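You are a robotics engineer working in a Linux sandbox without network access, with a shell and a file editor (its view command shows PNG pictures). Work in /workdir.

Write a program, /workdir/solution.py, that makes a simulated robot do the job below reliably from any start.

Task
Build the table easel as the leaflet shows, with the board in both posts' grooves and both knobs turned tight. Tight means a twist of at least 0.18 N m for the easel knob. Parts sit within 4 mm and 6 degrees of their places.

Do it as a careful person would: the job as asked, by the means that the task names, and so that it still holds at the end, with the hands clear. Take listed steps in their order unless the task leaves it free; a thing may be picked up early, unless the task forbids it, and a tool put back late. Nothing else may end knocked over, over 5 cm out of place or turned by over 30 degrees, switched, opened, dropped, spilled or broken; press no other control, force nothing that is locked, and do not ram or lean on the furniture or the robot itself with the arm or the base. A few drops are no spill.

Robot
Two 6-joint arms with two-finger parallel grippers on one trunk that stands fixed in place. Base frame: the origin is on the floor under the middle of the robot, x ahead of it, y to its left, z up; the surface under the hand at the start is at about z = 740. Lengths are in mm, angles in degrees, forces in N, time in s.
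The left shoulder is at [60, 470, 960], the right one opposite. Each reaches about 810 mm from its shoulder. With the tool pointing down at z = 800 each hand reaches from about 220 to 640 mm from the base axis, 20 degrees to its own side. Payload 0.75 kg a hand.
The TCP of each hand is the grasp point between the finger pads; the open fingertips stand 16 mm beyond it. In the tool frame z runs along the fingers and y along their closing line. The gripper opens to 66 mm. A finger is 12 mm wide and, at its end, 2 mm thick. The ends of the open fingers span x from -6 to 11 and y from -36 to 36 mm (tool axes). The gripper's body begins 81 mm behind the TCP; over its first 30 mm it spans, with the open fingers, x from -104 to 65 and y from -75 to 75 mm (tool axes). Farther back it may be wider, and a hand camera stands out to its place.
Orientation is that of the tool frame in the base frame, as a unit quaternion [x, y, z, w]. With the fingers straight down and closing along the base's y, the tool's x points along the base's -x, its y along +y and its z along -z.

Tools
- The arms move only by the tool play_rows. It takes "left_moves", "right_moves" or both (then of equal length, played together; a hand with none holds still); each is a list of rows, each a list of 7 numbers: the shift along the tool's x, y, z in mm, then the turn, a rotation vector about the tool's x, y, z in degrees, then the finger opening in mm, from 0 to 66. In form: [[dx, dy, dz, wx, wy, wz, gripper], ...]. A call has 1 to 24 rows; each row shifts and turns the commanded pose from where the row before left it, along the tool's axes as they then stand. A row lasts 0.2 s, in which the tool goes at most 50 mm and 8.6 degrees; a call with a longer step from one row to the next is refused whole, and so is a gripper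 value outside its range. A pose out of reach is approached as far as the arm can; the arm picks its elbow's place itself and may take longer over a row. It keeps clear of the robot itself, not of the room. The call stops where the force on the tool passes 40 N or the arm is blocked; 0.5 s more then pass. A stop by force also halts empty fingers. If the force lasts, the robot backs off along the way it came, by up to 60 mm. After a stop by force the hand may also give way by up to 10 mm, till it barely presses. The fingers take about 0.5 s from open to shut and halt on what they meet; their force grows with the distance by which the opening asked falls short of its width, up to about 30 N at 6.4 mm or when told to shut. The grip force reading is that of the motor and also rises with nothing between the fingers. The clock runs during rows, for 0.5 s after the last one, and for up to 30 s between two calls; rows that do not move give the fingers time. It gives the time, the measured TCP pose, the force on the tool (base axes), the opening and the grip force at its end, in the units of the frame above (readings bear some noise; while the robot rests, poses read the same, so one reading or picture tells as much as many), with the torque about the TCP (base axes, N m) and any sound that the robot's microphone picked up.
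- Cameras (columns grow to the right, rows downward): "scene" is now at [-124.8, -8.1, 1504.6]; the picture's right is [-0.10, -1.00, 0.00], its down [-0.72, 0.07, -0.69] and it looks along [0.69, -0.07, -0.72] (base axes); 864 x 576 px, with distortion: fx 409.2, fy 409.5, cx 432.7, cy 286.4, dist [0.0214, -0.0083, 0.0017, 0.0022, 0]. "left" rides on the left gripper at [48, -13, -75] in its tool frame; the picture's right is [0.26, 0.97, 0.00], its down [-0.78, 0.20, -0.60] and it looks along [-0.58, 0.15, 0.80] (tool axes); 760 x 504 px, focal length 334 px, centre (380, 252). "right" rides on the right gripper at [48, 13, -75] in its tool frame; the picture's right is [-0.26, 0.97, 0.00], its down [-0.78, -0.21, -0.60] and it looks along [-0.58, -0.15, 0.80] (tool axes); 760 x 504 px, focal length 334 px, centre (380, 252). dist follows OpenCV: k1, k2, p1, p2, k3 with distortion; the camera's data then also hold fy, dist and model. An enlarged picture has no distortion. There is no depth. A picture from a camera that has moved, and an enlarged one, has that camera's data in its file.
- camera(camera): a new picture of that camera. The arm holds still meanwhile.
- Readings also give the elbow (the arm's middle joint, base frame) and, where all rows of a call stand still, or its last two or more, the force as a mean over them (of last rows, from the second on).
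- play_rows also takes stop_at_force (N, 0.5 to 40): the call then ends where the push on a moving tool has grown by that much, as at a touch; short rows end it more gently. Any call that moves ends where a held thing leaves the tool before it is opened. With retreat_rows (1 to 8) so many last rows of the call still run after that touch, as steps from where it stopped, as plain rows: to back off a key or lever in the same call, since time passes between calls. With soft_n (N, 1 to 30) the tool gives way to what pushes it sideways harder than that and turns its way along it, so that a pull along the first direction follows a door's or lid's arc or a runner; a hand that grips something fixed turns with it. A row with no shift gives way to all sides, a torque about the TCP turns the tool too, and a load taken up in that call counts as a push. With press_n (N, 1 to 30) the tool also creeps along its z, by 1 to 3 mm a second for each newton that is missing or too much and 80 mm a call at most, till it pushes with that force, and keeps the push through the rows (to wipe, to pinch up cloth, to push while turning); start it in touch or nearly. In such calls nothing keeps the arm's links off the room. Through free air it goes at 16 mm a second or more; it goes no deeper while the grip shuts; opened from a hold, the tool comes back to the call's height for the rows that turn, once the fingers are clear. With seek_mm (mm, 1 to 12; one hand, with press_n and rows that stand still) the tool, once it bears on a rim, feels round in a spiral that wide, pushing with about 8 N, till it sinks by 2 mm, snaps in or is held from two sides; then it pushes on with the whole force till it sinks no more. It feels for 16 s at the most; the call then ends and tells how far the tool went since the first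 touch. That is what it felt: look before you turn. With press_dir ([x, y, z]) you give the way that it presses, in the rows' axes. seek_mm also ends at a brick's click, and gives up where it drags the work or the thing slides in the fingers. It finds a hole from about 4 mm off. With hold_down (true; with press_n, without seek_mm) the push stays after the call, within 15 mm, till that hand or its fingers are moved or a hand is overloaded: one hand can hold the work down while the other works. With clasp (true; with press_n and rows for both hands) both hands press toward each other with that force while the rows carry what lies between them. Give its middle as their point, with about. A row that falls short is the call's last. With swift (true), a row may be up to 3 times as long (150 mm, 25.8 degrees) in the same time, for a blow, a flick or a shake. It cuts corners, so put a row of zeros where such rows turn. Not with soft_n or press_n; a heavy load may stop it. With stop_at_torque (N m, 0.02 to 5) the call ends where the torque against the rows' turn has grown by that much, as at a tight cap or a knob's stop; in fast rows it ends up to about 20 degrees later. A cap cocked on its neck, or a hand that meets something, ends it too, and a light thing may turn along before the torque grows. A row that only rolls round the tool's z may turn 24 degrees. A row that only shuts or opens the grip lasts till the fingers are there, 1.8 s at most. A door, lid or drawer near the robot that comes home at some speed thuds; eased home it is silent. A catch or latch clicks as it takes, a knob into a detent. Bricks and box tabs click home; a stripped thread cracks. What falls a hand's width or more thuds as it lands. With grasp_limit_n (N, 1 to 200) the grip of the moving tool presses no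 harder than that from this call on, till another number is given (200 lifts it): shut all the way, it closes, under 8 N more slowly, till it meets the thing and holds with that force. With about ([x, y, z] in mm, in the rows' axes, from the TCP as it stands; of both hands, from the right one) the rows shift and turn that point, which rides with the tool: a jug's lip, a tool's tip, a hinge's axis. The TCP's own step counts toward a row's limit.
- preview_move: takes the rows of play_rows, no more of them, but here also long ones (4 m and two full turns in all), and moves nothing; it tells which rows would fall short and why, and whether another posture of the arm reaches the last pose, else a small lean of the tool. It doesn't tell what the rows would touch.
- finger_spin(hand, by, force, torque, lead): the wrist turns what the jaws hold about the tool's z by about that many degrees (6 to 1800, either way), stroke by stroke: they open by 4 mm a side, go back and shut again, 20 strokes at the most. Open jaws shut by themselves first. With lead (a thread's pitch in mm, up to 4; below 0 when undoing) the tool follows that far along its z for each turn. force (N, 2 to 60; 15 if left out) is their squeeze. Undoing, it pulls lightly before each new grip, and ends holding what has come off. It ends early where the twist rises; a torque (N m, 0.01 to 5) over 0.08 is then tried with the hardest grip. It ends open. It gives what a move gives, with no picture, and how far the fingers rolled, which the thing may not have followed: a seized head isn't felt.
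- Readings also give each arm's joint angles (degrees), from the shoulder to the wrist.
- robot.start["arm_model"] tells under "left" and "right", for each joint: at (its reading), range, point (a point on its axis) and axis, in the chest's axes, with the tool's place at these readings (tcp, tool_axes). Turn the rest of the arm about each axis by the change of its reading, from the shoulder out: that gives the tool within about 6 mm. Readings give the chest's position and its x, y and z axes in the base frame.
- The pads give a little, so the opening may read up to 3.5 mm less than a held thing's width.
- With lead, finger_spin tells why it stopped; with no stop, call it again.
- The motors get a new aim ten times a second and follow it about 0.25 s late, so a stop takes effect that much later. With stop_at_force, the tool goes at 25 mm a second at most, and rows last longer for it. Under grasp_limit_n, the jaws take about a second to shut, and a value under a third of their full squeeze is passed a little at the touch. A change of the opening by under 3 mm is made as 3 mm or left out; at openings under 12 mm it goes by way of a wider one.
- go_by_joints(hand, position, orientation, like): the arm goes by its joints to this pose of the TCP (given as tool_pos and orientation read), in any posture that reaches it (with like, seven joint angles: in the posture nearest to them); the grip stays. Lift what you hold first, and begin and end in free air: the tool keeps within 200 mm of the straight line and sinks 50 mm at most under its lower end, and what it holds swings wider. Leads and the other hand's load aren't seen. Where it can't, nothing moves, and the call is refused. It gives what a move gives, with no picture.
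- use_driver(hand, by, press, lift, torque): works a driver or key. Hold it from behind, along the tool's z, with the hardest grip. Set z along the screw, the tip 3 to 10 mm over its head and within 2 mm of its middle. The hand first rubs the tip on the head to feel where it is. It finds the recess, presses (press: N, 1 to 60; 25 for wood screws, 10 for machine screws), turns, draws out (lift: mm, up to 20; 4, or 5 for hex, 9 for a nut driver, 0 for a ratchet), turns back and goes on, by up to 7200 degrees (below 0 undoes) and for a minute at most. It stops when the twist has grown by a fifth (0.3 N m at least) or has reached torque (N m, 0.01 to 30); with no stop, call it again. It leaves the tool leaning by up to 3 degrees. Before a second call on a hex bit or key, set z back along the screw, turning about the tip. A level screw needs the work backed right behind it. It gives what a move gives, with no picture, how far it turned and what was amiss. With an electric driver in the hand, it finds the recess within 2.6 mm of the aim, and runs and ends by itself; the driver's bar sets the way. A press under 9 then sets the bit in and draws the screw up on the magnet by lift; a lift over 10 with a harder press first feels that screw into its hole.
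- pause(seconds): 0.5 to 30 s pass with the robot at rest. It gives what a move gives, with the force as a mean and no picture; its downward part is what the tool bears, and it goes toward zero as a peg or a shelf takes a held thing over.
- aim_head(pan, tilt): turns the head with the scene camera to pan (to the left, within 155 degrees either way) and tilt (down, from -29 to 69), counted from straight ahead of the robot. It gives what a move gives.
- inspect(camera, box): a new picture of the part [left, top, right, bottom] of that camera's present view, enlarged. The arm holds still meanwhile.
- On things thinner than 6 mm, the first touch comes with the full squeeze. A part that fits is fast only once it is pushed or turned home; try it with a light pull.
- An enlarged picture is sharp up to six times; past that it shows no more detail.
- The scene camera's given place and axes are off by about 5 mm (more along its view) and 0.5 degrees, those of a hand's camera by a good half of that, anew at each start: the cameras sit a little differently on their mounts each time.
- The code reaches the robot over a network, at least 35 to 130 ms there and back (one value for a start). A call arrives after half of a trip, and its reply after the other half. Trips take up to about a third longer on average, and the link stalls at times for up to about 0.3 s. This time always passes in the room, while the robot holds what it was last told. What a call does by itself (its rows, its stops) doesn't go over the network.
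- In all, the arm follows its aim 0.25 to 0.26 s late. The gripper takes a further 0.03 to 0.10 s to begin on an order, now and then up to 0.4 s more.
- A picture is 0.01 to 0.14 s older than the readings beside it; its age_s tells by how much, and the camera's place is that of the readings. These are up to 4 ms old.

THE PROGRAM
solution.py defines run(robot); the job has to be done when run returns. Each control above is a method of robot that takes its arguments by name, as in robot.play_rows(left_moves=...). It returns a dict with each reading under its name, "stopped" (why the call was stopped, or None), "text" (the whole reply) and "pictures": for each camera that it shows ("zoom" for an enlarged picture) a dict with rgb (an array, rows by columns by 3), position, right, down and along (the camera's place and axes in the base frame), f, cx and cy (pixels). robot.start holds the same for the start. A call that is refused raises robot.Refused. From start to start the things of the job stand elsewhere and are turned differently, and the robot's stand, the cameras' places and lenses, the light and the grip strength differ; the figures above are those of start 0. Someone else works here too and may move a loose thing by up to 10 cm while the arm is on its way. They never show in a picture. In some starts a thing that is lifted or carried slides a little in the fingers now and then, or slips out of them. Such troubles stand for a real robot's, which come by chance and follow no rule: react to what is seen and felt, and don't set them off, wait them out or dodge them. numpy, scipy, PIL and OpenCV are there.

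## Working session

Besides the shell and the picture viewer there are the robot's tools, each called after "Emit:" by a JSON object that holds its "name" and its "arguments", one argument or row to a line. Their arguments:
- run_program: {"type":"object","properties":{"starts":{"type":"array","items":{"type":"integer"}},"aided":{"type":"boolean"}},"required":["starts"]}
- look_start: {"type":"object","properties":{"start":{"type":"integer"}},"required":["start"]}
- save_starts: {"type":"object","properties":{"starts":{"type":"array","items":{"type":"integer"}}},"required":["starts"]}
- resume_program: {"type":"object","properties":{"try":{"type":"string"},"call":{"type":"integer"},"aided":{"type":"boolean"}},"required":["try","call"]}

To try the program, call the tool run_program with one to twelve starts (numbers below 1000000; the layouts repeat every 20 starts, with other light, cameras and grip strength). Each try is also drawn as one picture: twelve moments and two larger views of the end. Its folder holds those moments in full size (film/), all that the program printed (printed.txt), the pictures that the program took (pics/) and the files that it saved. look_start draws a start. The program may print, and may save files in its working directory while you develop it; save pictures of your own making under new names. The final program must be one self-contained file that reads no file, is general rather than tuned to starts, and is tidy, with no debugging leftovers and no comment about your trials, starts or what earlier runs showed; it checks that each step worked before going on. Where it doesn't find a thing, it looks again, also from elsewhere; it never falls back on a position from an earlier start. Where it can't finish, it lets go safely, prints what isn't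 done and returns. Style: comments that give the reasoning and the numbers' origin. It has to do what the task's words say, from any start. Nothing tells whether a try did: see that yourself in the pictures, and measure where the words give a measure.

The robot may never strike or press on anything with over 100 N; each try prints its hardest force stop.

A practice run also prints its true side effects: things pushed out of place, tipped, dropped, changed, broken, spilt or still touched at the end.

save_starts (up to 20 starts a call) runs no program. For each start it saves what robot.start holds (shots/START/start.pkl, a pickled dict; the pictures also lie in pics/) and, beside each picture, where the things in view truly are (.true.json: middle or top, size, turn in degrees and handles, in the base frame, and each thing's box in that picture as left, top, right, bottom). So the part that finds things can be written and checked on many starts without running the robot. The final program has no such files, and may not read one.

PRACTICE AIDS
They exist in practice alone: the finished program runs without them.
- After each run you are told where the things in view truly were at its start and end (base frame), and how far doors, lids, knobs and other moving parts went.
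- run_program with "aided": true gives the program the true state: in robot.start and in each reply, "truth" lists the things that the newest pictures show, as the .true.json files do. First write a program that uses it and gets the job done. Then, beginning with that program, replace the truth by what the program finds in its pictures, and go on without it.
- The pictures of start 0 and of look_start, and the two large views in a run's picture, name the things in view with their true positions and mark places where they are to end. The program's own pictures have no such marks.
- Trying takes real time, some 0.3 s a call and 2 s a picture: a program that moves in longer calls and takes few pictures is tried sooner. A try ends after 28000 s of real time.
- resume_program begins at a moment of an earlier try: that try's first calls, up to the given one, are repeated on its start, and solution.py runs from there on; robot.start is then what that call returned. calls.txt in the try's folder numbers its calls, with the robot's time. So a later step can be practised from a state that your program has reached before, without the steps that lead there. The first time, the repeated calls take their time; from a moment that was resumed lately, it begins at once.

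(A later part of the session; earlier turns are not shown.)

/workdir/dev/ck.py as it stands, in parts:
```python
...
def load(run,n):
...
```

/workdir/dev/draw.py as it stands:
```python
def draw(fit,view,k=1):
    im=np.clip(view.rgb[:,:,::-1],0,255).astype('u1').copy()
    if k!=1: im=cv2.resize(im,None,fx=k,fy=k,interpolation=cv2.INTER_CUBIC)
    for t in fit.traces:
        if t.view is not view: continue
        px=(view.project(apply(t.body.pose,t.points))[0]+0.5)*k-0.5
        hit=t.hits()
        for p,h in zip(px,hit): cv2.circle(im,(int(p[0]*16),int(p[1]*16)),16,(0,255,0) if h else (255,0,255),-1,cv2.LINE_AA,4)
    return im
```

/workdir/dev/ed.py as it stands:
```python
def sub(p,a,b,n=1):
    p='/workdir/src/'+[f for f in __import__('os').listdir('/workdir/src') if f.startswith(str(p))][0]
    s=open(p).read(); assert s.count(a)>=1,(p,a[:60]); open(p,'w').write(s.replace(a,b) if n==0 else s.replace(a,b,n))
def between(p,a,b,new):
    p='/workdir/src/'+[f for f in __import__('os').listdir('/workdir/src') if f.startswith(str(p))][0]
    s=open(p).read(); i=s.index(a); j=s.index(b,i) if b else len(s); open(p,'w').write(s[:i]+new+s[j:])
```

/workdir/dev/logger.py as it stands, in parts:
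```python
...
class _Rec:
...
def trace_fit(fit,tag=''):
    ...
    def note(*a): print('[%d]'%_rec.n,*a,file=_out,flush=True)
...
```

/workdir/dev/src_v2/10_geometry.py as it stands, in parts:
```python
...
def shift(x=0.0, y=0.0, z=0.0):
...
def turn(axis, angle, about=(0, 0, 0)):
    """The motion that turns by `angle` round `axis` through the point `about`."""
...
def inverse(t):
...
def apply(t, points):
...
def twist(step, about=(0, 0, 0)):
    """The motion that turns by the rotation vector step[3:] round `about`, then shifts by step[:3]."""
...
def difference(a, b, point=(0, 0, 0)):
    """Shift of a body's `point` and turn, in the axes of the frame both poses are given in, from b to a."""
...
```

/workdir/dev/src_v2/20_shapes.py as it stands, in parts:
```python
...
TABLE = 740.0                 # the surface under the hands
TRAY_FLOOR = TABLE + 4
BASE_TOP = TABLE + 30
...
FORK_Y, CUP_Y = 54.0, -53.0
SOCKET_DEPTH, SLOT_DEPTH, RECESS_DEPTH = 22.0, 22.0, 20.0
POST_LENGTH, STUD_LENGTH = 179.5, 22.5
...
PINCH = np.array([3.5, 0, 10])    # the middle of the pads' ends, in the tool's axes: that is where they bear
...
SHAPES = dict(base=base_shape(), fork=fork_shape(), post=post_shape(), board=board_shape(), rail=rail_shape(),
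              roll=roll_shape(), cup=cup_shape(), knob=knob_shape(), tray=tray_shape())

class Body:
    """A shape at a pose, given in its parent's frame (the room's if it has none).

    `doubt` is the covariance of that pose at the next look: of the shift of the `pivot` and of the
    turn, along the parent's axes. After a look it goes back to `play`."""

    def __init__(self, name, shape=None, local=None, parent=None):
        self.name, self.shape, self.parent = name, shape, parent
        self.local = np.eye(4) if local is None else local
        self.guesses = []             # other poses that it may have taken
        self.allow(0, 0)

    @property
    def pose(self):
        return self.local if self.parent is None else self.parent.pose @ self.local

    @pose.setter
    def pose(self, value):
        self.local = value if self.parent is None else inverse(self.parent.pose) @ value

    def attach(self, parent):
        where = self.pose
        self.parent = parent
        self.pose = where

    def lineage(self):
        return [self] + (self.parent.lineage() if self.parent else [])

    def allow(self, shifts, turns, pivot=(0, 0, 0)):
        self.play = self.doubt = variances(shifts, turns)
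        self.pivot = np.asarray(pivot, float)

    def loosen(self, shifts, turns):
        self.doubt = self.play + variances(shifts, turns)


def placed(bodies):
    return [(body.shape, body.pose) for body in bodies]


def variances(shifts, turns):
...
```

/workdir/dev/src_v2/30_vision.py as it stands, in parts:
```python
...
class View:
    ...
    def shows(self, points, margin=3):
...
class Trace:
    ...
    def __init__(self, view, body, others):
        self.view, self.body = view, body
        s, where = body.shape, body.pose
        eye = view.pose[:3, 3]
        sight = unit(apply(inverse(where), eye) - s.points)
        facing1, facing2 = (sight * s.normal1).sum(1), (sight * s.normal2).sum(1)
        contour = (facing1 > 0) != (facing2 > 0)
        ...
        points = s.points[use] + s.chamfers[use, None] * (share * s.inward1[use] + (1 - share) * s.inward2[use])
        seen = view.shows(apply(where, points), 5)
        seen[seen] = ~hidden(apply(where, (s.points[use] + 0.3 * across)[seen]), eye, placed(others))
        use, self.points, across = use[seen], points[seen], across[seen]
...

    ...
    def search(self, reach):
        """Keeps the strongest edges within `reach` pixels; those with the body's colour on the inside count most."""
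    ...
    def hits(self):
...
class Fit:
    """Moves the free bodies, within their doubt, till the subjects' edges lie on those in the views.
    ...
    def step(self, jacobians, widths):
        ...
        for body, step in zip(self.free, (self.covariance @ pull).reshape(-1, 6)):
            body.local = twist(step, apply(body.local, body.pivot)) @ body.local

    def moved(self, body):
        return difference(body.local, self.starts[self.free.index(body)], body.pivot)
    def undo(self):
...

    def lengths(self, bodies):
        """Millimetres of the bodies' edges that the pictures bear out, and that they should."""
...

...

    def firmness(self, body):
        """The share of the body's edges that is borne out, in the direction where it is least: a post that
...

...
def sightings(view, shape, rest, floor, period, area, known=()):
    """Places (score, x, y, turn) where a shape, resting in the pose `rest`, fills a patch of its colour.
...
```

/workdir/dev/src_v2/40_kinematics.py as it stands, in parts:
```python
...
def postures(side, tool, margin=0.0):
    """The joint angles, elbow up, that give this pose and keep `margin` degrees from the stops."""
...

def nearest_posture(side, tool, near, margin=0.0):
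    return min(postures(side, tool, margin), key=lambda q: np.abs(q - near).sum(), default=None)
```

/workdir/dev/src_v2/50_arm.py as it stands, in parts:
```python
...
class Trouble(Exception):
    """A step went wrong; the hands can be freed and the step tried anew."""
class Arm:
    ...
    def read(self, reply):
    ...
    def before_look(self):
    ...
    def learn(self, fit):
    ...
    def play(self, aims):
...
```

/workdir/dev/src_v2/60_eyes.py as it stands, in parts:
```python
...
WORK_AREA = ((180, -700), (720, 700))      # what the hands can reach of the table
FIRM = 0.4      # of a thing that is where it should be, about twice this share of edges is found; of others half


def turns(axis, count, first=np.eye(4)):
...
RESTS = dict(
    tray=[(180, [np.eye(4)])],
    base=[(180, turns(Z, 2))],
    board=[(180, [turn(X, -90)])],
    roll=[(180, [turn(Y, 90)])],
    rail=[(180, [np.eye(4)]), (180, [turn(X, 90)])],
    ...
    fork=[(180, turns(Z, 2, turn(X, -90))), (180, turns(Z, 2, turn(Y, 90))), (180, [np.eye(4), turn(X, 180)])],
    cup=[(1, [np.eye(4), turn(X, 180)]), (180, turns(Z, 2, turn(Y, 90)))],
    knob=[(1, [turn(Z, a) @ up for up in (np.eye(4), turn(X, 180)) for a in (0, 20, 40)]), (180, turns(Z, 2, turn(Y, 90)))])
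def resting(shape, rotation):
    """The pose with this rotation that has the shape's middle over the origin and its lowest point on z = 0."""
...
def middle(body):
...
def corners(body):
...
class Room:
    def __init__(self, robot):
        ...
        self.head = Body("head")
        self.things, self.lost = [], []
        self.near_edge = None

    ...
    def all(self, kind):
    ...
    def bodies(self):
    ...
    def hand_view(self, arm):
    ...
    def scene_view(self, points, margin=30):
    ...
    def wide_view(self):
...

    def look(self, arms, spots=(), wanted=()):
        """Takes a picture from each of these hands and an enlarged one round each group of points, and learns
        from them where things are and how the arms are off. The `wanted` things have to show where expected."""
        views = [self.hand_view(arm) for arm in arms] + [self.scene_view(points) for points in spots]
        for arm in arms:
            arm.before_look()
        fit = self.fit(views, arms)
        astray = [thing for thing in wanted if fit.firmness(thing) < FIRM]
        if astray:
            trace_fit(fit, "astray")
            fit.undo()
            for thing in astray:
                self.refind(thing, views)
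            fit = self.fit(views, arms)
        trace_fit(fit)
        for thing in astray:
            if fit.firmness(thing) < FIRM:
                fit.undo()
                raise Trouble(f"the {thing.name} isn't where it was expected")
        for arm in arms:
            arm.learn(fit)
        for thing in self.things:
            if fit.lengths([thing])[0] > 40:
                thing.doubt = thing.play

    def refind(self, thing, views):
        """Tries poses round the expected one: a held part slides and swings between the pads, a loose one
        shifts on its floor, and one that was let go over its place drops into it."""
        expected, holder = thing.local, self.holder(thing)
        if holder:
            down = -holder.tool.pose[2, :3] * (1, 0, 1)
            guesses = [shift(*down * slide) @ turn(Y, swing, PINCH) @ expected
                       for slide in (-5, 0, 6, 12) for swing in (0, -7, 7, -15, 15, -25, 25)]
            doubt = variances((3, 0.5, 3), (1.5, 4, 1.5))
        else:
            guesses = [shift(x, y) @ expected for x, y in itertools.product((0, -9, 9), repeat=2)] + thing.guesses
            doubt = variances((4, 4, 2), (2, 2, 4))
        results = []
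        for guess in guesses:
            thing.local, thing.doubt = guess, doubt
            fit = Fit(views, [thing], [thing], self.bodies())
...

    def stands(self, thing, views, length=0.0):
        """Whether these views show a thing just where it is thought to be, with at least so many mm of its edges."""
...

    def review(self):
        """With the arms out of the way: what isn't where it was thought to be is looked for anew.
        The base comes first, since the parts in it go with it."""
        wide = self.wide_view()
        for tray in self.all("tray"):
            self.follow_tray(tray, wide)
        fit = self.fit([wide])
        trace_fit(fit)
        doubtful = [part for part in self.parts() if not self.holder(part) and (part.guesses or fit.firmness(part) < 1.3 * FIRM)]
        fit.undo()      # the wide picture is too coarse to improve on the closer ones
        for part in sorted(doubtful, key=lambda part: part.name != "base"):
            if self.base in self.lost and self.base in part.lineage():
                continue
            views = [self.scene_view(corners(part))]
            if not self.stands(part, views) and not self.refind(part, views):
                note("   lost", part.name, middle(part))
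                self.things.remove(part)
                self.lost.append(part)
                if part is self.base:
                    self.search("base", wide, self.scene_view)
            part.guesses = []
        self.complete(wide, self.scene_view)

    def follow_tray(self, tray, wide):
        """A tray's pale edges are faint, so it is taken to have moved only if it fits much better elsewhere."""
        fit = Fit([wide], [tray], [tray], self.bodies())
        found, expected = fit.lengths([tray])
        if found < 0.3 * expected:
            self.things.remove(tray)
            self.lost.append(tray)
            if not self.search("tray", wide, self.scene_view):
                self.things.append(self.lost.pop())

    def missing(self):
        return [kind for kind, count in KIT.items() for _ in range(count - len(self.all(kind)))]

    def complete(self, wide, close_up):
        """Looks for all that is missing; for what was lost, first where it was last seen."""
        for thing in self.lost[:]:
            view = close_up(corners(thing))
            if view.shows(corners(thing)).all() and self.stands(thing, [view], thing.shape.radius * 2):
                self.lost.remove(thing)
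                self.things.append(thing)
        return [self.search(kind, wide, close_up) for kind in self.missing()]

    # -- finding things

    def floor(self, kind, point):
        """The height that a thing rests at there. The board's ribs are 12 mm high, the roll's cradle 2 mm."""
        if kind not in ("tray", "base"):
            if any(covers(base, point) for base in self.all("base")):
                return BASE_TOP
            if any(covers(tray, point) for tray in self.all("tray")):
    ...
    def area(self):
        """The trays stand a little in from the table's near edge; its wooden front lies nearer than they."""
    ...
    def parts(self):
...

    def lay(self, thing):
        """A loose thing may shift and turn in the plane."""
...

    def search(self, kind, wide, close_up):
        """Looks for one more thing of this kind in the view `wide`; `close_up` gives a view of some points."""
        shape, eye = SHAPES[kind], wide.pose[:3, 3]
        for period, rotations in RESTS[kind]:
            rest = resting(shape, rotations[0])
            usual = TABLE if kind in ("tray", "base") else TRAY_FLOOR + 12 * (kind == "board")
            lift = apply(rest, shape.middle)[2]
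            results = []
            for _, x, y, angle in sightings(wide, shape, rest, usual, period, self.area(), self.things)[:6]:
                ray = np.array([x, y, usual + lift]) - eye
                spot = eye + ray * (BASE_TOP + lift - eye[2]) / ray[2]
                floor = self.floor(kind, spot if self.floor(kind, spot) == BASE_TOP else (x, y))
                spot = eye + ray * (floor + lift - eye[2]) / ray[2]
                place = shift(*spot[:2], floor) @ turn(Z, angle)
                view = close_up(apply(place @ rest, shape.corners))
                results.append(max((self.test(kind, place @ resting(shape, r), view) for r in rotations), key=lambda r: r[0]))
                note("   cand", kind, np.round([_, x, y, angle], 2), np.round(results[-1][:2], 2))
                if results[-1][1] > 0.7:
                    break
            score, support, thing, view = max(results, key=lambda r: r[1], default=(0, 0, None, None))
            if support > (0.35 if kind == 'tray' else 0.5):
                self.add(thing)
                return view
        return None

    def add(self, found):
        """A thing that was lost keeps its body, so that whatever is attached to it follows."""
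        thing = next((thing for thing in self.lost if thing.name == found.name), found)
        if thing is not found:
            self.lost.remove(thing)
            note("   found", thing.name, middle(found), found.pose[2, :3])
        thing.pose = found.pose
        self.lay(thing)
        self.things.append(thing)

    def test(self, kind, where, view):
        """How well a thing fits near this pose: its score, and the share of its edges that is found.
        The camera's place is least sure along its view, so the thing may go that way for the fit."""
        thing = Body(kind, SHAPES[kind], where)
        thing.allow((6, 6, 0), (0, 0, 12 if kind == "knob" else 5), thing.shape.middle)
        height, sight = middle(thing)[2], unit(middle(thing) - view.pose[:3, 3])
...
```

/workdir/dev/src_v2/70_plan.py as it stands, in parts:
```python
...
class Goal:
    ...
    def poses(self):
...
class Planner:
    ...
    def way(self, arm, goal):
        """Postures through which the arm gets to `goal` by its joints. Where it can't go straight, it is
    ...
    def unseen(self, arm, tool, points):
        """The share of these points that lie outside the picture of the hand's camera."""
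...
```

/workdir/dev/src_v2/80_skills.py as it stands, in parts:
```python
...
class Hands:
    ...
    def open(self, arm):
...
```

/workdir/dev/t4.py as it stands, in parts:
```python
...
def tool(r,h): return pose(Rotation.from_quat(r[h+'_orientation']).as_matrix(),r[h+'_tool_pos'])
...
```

```bash
cd /workdir; cat > /tmp/e1.py <<'EOF'
exec(open('/workdir/dev/ed.py').read())
# ---- shapes
sub(20,'SOCKET_DEPTH, SLOT_DEPTH, RECESS_DEPTH = 22.0, 22.0, 20.0','SOCKET_DEPTH = 22.0           # of all the holes in the base')
between(20,'class Body:','def placed(','''class Body:
    """A shape at a pose, given in its parent's frame (the room's if it has none).

    `doubt` is the covariance of that pose at the next look: of the shift of the `pivot` and of the
    turn, along the parent's axes. After a look it goes back to `play`. `bounds` holds a pose and the
    least and greatest shifts and turns from it that the body's floor or `seat` allows."""

    def __init__(self, name, shape=None, local=None, parent=None):
        self.name, self.shape, self.parent = name, shape, parent
        self.local = np.eye(4) if local is None else local
        self.bounds = self.seat = None
        self.guesses = []             # other poses that it may have taken since it was last seen
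        self.allow(0, 0)

    @property
    def pose(self):
        return self.local if self.parent is None else self.parent.pose @ self.local

    @pose.setter
    def pose(self, value):
        self.local = value if self.parent is None else inverse(self.parent.pose) @ value

    def attach(self, parent):
        where = self.pose
        self.parent, self.bounds, self.seat = parent, None, None
        self.pose = where

    def lineage(self):
        return [self] + (self.parent.lineage() if self.parent else [])

    def allow(self, shifts, turns, pivot=(0, 0, 0)):
        self.play = self.doubt = variances(shifts, turns)
        self.pivot = np.asarray(pivot, float)

    def loosen(self, shifts, turns):
        self.doubt = self.play + variances(shifts, turns)

    def lay(self):
        """A loose thing may shift and turn in the plane. Its height is only as sure as the pictures are."""
        self.attach(None)
        self.allow((0.7, 0.7, 0.25), (0.1, 0.1, 0.5 if self.name != "knob" else 3), self.shape.middle)
        height, tilt = (0.7, 0.3) if self.name == "base" else (1.2, 0.7)
        slack = np.array([np.inf, np.inf, height, tilt, tilt, np.inf])
        self.bounds = self.local, -slack, slack

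    def confine(self):
        """Without this, a pose would wander off in the directions that the pictures show poorly."""
        if self.bounds:
            anchor, low, high = self.bounds
            step = np.clip(difference(self.local, anchor, self.pivot), low, high)
            self.local = twist(step, apply(anchor, self.pivot)) @ anchor


''')
# ---- vision
sub(30,'''        seen = view.shows(apply(where, points), 5)
''','''        # Close to the lens, a fraction of a mm in the pose moves an edge across many pixels.
        seen = view.shows(apply(where, points), 5) & (np.linalg.norm(apply(where, points) - eye, axis=1) > 35)
''')
sub(30,'''            body.local = twist(step, apply(body.local, body.pivot)) @ body.local
''','''            body.local = twist(step, apply(body.local, body.pivot)) @ body.local
            body.confine()
''')
between(30,'    def lengths(self, bodies):','    def firmness(','''    def lengths(self, bodies, views=None):
        """Millimetres of the bodies' edges that the pictures bear out, and that they should."""
        traces = [t for t in self.traces if t.body in bodies and t.view in (views or [t.view])]
        return sum(t.lengths[t.hits()].sum() for t in traces), sum(t.lengths.sum() for t in traces)

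    def support(self, bodies, views=None):
        """The share that is borne out. Less than 60 mm of edge say little, and count as borne out."""
        found, expected = self.lengths(bodies, views)
        return 1 - (expected - found) / max(expected, 60)

    def score(self, *bodies):
        """Edges found less edges missed, to choose between poses."""
        found, expected = self.lengths(bodies)
        return found - 1.5 * (expected - found)

''')
sub(40,'''def nearest_posture(side, tool, near, margin=0.0):
    return min(postures(side, tool, margin), key=lambda q: np.abs(q - near).sum(), default=None)

''','')
# ---- eyes
sub(60,'''FIRM = 0.4      # of a thing that is where it should be, about twice this share of edges is found; of others half
''','''FIRM = 0.4      # of a thing that is where it should be, about twice this share of edges is found; of others half
SOUND = 0.66    # the same for all the things in a picture together, when the camera is where it should be
''')
sub(60,"cup=[(1, [np.eye(4), turn(X, 180)]), (180, turns(Z, 2, turn(Y, 90)))],","cup=[(1, [np.eye(4)]), (1, [turn(X, 180)]), (180, turns(Z, 2, turn(Y, 90)))],")
sub(60,'''        self.things, self.lost = [], []
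''','''        self.things, self.lost, self.unseen = [], [], []
''')
between(60,'    def look(self, arms','    def stands(','''    def look(self, arms, spots=(), wanted=()):
        """Takes a picture from each of these hands and an enlarged one round each group of points, and learns
        from them where things are and how the arms are off. The `wanted` things have to show where expected."""
        views = [self.hand_view(arm) for arm in arms] + [self.scene_view(points) for points in spots]
        for arm in arms:
            arm.before_look()
        fit, still = self.fit(views, arms), [part for part in self.parts() if not self.holder(part)]
        adrift = [(arm, view) for arm, view in zip(arms, views) if fit.support(still, [view]) < SOUND]
        if adrift and (not spots or fit.support(still, views[len(arms):]) > SOUND):
            trace_fit(fit, "adrift")
            fit.undo()
            for arm, view in adrift:
                self.relocate(arm, view, still)
            fit = self.fit(views, arms)
        astray = [thing for thing in wanted if fit.firmness(thing) < FIRM]
        if astray:
            trace_fit(fit, "astray")
            carried = any(thing.seat for thing in astray) and fit.firmness(self.base) < FIRM
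            fit.undo()
            for thing in dict.fromkeys([self.base] * bool(carried) + astray):
                self.refind(thing, views)
            fit = self.fit(views, arms)
        trace_fit(fit)
        missed = [f"the {thing.name}" for thing in astray if fit.firmness(thing) < FIRM]
        if missed or not wanted and fit.support(still) < SOUND:
            fit.undo()
            raise Trouble(f"{' or '.join(missed) or 'something'} isn't where it was expected")
        for arm in arms:
            arm.learn(fit)
        for thing in self.things:
            if fit.lengths([thing])[0] > 40:
                thing.doubt = thing.play

    def relocate(self, arm, view, things):
        """A hand's picture doesn't match the room, so the arm may be farther off than was thought.
        The fit is begun from all round its pose, and taken if the picture then matches well."""
        expected, covariance = arm.tool.local, arm.covariance
        arm.covariance = covariance + 0.3 * np.diag(arm.SPREAD ** 2)
        arm.before_look()
        results = []
        for offset in 12 * np.r_[np.zeros((1, 3)), np.eye(3), -np.eye(3)]:
            arm.tool.local = shift(*offset) @ expected
            fit = Fit([view], things, [arm.tool], self.bodies())
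            results.append((fit.score(*things), fit.support(things), arm.tool.local, fit))
        score, support, best, fit = max(results, key=lambda result: result[0])
        note("   relocate", arm.hand, round(score), round(support, 2), difference(best, expected))
        if support > SOUND + 0.08 and score > 60:
            arm.tool.local, fit.starts = best, [expected]
            arm.learn(fit)
        else:
            arm.tool.local, arm.covariance = expected, covariance
        arm.before_look()

    def refind(self, thing, views):
        """Tries poses round the expected one: a held part slides and swings between the pads, a loose one shifts
        on its floor, and one in its seat has a little play. Its own guesses are tried too, free of its bounds."""
        expected, bounds, holder = thing.local, thing.bounds, self.holder(thing)
        if holder:
            down = -holder.tool.pose[2, :3] * (1, 0, 1)
            guesses = [shift(*down * slide) @ turn(Y, swing, PINCH) @ expected
                       for slide in (-5, 0, 6, 12) for swing in (0, -7, 7, -15, 15, -25, 25)]
            spread = np.array([3, 0.5, 3, 1.5, 4, 1.5])
        else:
            centre, step = (bounds[0], 4) if thing.seat else (expected, 9)
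            guesses = [expected] + [shift(x, y) @ centre for x, y in itertools.product((0, -step, step), repeat=2)]
            spread = np.array([4, 4, 2, 2, 2, 10 if thing.name == "knob" else 4])
        results = []
        for guess, limits in [(guess, bounds) for guess in guesses] + [(guess, None) for guess in thing.guesses]:
            thing.local, thing.bounds = guess, limits
            thing.confine()
            thing.doubt = np.diag(np.minimum(spread, (limits[2] - limits[1]) / 2 if limits else spread) ** 2.0)
            fit = Fit(views, [thing], [thing], self.bodies())
            firmness = fit.firmness(thing) * (fit.lengths([thing])[0] > 20)
            results.append((firmness >= FIRM, fit.score(thing) - 15 * (limits is not bounds), thing.local, limits))
        found, _, best, limits = max(results, key=lambda result: result[:2])
        note("   refind", thing.name, found, difference(best, expected, thing.pivot), "free" * (limits is not bounds))
        thing.local, thing.bounds = (best, limits) if found else (expected, bounds)
        thing.seat = thing.seat if thing.bounds else None
        thing.loosen(1, 1)
        return found

''')
between(60,'    def review(self):','    def missing(','''    def review(self):
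        """With the arms out of the way: what isn't where it was thought to be is looked for anew.
        The base comes first, since the parts in it go with it."""
        wide = self.wide_view()
        for tray in self.all("tray"):
            self.follow_tray(tray, wide)
        fit = self.fit([wide])
        trace_fit(fit)
        doubtful = [part for part in self.parts()
                    if not self.holder(part) and (part.guesses or fit.firmness(part) < 1.5 * FIRM)]
        fit.undo()      # the wide picture is too coarse to improve on the closer ones
        self.unseen = []
        for part in sorted(doubtful, key=lambda part: part.name != "base"):
            if self.base in self.lost and self.base in part.lineage():
                continue
            if not self.refind(part, [self.scene_view(corners(part))]):
                self.lose(part, wide)
            part.guesses = []
        self.complete(wide, self.scene_view)

    def lose(self, part, wide):
        """A part that has been seen in its seat may be hidden there by glare or shade.
        It is taken to have left only if one like it turns up elsewhere."""
        note("   lost", part.name, middle(part), bool(part.seat))
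        if part.seat and not part.guesses:
            found = self.search(part.name, wide, self.scene_view)
            if found and np.linalg.norm(middle(found[0]) - middle(part)) > 30:
                part.pose = found[0].pose
                part.lay()
            else:
                self.unseen.append(part)
            return
        self.things.remove(part)
        self.lost.append(part)
        part.seat = None
        if part is self.base:
            self.complete(wide, self.scene_view)

    def follow_tray(self, tray, wide):
        """A tray's pale edges are faint, so it is taken to have moved only if it fits much better elsewhere."""
        if Fit([wide], [tray], [tray], self.bodies()).support([tray]) < 0.3:
            self.things.remove(tray)
            found = self.search("tray", wide, self.scene_view)
            self.add(found[0] if found else tray)

''')
between(60,'    def complete(','    # -- finding things','''    def complete(self, wide, close_up):
        """Looks for all that is missing; for what was lost, first where it was last seen.
        Gives the views in which things were found."""
        for thing in self.lost[:]:
            view = close_up(corners(thing))
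            if view.shows(corners(thing)).all() and self.stands(thing, [view], thing.shape.radius * 2):
                self.lost.remove(thing)
                self.things.append(thing)
        views = []
        for kind in self.missing():
            if found := self.search(kind, wide, close_up):
                self.add(found[0])
                views.append(found[1])
        return views

''')
between(60,'    def lay(self, thing):',None,'''    def search(self, kind, wide, close_up):
        """Looks for one more thing of this kind in the view `wide`; `close_up` gives a view of some points.
        Gives the thing and its view, or None. An unusual way to rest needs better evidence."""
        shape, eye = SHAPES[kind], wide.pose[:3, 3]
        needed = 0.35 if kind == "tray" else 0.5
        for period, rotations in RESTS[kind]:
            rest = resting(shape, rotations[0])
            usual = TABLE if kind in ("tray", "base") else TRAY_FLOOR + 12 * (kind == "board")
            lift = apply(rest, shape.middle)[2]
            results = []
            for _, x, y, angle in sightings(wide, shape, rest, usual, period, self.area(), self.things)[:6]:
                ray = np.array([x, y, usual + lift]) - eye
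                spot = eye + ray * (BASE_TOP + lift - eye[2]) / ray[2]
                floor = self.floor(kind, spot if self.floor(kind, spot) == BASE_TOP else (x, y))
                spot = eye + ray * (floor + lift - eye[2]) / ray[2]
                place = shift(*spot[:2], floor) @ turn(Z, angle)
                view = close_up(apply(place @ rest, shape.corners))
                tests = [self.test(kind, place @ resting(shape, rotation), view) for rotation in rotations]
                results.append((*max(tests, key=lambda test: test[0])[1:], view))
                note("   cand", kind, np.round([_, x, y, angle], 2), np.round(results[-1][0], 2))
                if results[-1][0] > 0.7:
                    break
            support, *found = max(results, key=lambda result: result[0], default=[0])
            if support > needed:
                return found
            needed = 0.7
        return None

    def add(self, found):
        """A thing that was lost keeps its body, so that whatever is attached to it follows."""
        thing = next((thing for thing in self.lost if thing.name == found.name), found)
        if thing is not found:
            self.lost.remove(thing)
            note("   found", thing.name, middle(found), found.pose[2, :3])
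        thing.pose = found.pose
        thing.lay()
        self.things.append(thing)

    def test(self, kind, where, view):
        """How well a thing fits near this pose: its score, the share of its edges that is found, and its body.
        The camera's place is least sure along its view, by a hundredth, so in a second fit the thing may go that way."""
        thing = Body(kind, SHAPES[kind], where)
        thing.allow((6, 6, 0), (0, 0, 12 if kind == "knob" else 5), thing.shape.middle)
        Fit([view], [thing], [thing], self.bodies())
        height, sight = middle(thing)[2], middle(thing) - view.pose[:3, 3]
        thing.doubt = variances((0.7, 0.7, 0), (0, 0, 0.7)) + block_diag(np.outer(sight, sight) / 100 ** 2, np.zeros((3, 3)))
        fit = Fit([view], [thing], [thing], self.bodies())
        score, (found, expected) = fit.score(thing), fit.lengths([thing])
        thing.pose = shift(*sight * (height - middle(thing)[2]) / sight[2]) @ thing.pose
        return score, found / max(expected, thing.shape.radius * 3), thing

    def take_stock(self):
        """Finds the kit. Things of known size on a level table also show how the head's camera is off."""
        self.things, self.lost, self.near_edge = [], [], None
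        wide = self.wide_view()
        views = self.complete(wide, self.scene_view)
        if not self.all("base"):
            raise Trouble("the base isn't to be seen")
        self.head.allow((5, 5, 7), 0.5, wide.pose[:3, 3])
        for things, free in ((self.parts(), [self.head]), (self.all("tray"), [])):
            for thing in things:
                thing.doubt = variances((8, 8, 0), (0, 0, 3))
            fit = Fit(views, things, things + free, self.bodies())
            trace_fit(fit)
        for thing in self.things:
            thing.doubt = thing.play
        self.near_edge = None       # to be taken anew from the trays as they are now known
''')
EOF
python3 /tmp/e1.py; grep -n "SLOT_DEPTH\|RECESS_DEPTH\|\.lay(\|origin\|nearest_posture" src/*.py | cut -c1-150; cat dev/lean.py; python3 dev/lean.py 020_start48 020_start57 020_start41 020_start46 | tail -60
```

```text
src/50_arm.py:35:        self.q = self.aim = self.held = self.grasp = self.origin = None
src/60_eyes.py:31:    """The pose with this rotation that has the shape's middle over the origin and its lowest point on z = 0."""
src/60_eyes.py:231:                part.lay()
src/60_eyes.py:321:        thing.lay()
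src/80_skills.py:85:        arm.origin = part.pose, rise + grasp.extra_rise, arm.q
src/80_skills.py:233:        part, (where, rise, near) = arm.held, arm.origin
src/80_skills.py:238:        self.room.lay(part)
src/90_job.py:49:        forks = [Goal(f"{side} fork", "fork", base, shift(sides[side] * FORK_X, FORK_Y, -SLOT_DEPTH) @ turn(Z, 90),
src/90_job.py:50:                      SLOT_DEPTH, alike=turns(Z, 2)) for side in ("right", "left")]
src/90_job.py:51:        roll = Goal("paper roll", "roll", base, shift(0, FORK_Y, NOTCH_FLOOR + 5 - SLOT_DEPTH) @ turn(Y, 90), 18,
src/90_job.py:65:        cups = [Goal(f"{side} cup", "cup", base, shift(sides[side] * CUP_X, CUP_Y, -RECESS_DEPTH), RECESS_DEPTH,
src/90_job.py:158:        if holder and failures % 2 == 0 and holder.origin:
src/90_job.py:187:                    self.room.lay(part)
src/90_job.py:188:                    part.guesses = [self.current.goal.nearest(part.pose), arm.origin[0]]
exec(open('/workdir/dev/lib.py').read())
for run in sys.argv[1:]:
    L=readlog('runs/'+run); base=None; last=None; out=[]
    for i,(n,k,r) in enumerate(L):
        if 'truth' in r and r.get('pictures'):
            T=r['truth']; T=T['things'] if isinstance(T,dict) else T
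            for t in T:
                if t['name'].endswith('base'): base=shift(*t['centre'])@turn(Z,t['yaw'])
            K=sorted(tuple(np.round(apply(inverse(base),t['centre'])[:2]).astype(int)) for t in T if 'knob' in t['name'] and 945<t['centre'][2]<958) if base is not None else []
            K=' '.join('%d,%d'%k for k in K)
            if K and K!=last: out.append('[%d] %s'%(i,K)); last=K
    print(run,' '.join(out[-26:]))
020_start48 [522] -100,0 [659] -100,0 100,0 [664] -100,0 100,-1 [798] -99,-2 100,-2 [805] -99,-2 100,-3 [812] -99,-3 100,-4
020_start57 [549] -98,1 [554] -100,1 [688] -100,1 101,-2 [693] -100,1 100,0 [793] -100,1 101,0 [827] -100,3 100,1 [840] -100,4 100,2 [848] -100,4 100,3 [877] -100,4 100,2 [883] -100,3 100,1
020_start41 [611] -100,0 [764] -101,0 99,0 [769] -100,0 100,0 [788] -100,0 99,0 [835] -100,0 100,0 [870] -100,0 99,0 [907] -100,-1 99,-1 [921] -100,-2 100,-2 [957] -100,-1 100,-1 [963] -100,0 100,0
020_start46 [535] -99,1 [540] -100,1 [580] -101,1 [590] -100,1 [714] -100,1 99,1 [719] -100,1 99,0 [765] -100,1 98,0 [797] -100,1 99,0 [871] -99,-1 99,-2 [917] -99,0 99,-1 [923] -99,1 99,0 [960] -100,1 99,0 [989] -100,0 99,-1
```

```bash
cd /workdir; cat > /tmp/t.py <<'EOF'
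exec(open('/workdir/dev/lib.py').read())
for run in ('020_start48','020_start57','020_start41','020_start46'):
    for f in sorted(glob.glob(f'runs/{run}/ck*.pkl'),key=lambda p:int(os.path.basename(p)[2:-4]))[-4:]:
        c=pickle.load(open(f,'rb'))
        print(run,c['n'],*[(n,np.round(apply(l,(0,0,POST_LENGTH)) if n=='post' else l[:3,3],1).tolist()) for n,l,p,*_ in c['things'] if p is not None and n in('knob','rail','post')])
EOF
python3 /tmp/t.py
```

```text
020_start48 831 ('post', [-98.2, -5.1, 158.4]) ('post', [99.4, 0.6, 157.5]) ('knob', [99.5, -0.3, 170.1]) ('knob', [-99.5, 0.3, 170.3]) ('rail', [0.6, 0.7, 164.9])
020_start48 835 ('post', [-98.4, -4.8, 158.4]) ('post', [99.4, 0.6, 157.5]) ('knob', [99.5, -0.3, 170.1]) ('knob', [-99.5, 0.3, 170.3]) ('rail', [0.6, 0.7, 164.9])
020_start48 839 ('post', [-98.5, -4.3, 158.4]) ('post', [99.4, 0.6, 157.5]) ('knob', [99.5, -0.3, 170.1]) ('knob', [-99.5, 0.3, 170.3]) ('rail', [0.6, 0.7, 164.9])
020_start48 843 ('post', [-98.7, -3.7, 158.5]) ('post', [99.4, 0.6, 157.5]) ('knob', [99.5, -0.3, 170.1]) ('knob', [-99.5, 0.3, 170.3]) ('rail', [0.6, 0.7, 164.9])
020_start57 899 ('rail', [0.2, 1.7, 164.8]) ('post', [100.0, 0.8, 157.4]) ('post', [-99.7, 2.8, 158.0]) ('knob', [99.9, 1.9, 169.7]) ('knob', [-99.7, 0.3, 170.1])
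020_start57 902 ('rail', [0.2, 1.7, 164.8]) ('post', [100.0, 0.8, 157.4]) ('post', [-99.7, 2.8, 158.0]) ('knob', [99.9, 1.9, 169.7]) ('knob', [-99.7, 0.3, 170.1])
020_start57 905 ('rail', [0.2, 1.7, 164.8]) ('post', [100.0, 0.8, 157.4]) ('post', [-99.7, 2.8, 158.0]) ('knob', [99.9, 1.9, 169.7]) ('knob', [-99.7, 0.3, 170.1])
020_start57 908 ('rail', [0.2, 1.7, 164.8]) ('post', [100.0, 0.8, 157.4]) ('post', [-99.7, 2.8, 158.0]) ('knob', [99.9, 1.9, 169.7]) ('knob', [-99.7, 0.3, 170.1])
020_start41 772 ('rail', [0.2, 1.1, 165.2]) ('post', [100.2, 0.6, 159.0]) ('post', [-99.4, 1.0, 158.6]) ('knob', [-99.2, 1.0, 170.5]) ('knob', [100.1, 0.4, 176.5])
020_start41 925 ('rail', [-0.0, 0.7, 165.4]) ('post', [99.1, 0.1, 158.8]) ('post', [-99.3, 0.4, 158.6]) ('knob', [-99.2, 1.0, 170.5]) ('knob', [99.2, -0.2, 170.1])
020_start41 967 ('rail', [-0.0, 0.7, 165.4]) ('post', [98.5, -1.3, 158.8]) ('post', [-99.3, 0.4, 158.6]) ('knob', [-99.2, 1.0, 170.5]) ('knob', [99.2, -0.2, 170.1])
020_start41 1009 ('rail', [-0.0, 0.7, 165.4]) ('post', [98.8, -0.5, 158.9]) ('post', [-98.6, 0.2, 158.6]) ('knob', [-99.2, 1.0, 170.5]) ('knob', [99.2, -0.2, 170.1])
020_start46 722 ('rail', [-0.1, 0.5, 165.0]) ('post', [100.2, 1.3, 158.9]) ('post', [-99.4, 1.0, 157.9]) ('knob', [99.7, 0.2, 176.1]) ('knob', [-99.1, 0.7, 170.2])
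020_start46 886 ('rail', [-0.0, 0.0, 165.2]) ('post', [99.6, -0.4, 159.0]) ('post', [-99.8, 2.6, 157.9]) ('knob', [99.2, -0.7, 170.0]) ('knob', [-99.1, 0.7, 170.2])
020_start46 928 ('rail', [-0.0, 0.0, 165.2]) ('post', [100.0, 0.5, 159.0]) ('post', [-99.8, 2.6, 157.9]) ('knob', [99.2, -0.7, 170.0]) ('knob', [-99.1, 0.7, 170.2])
020_start46 1027 ('rail', [-0.0, 0.0, 165.2]) ('post', [100.2, -0.5, 159.0]) ('post', [-98.9, 0.9, 157.9]) ('knob', [99.2, -0.7, 170.0]) ('knob', [-99.1, 0.7, 170.2])
```

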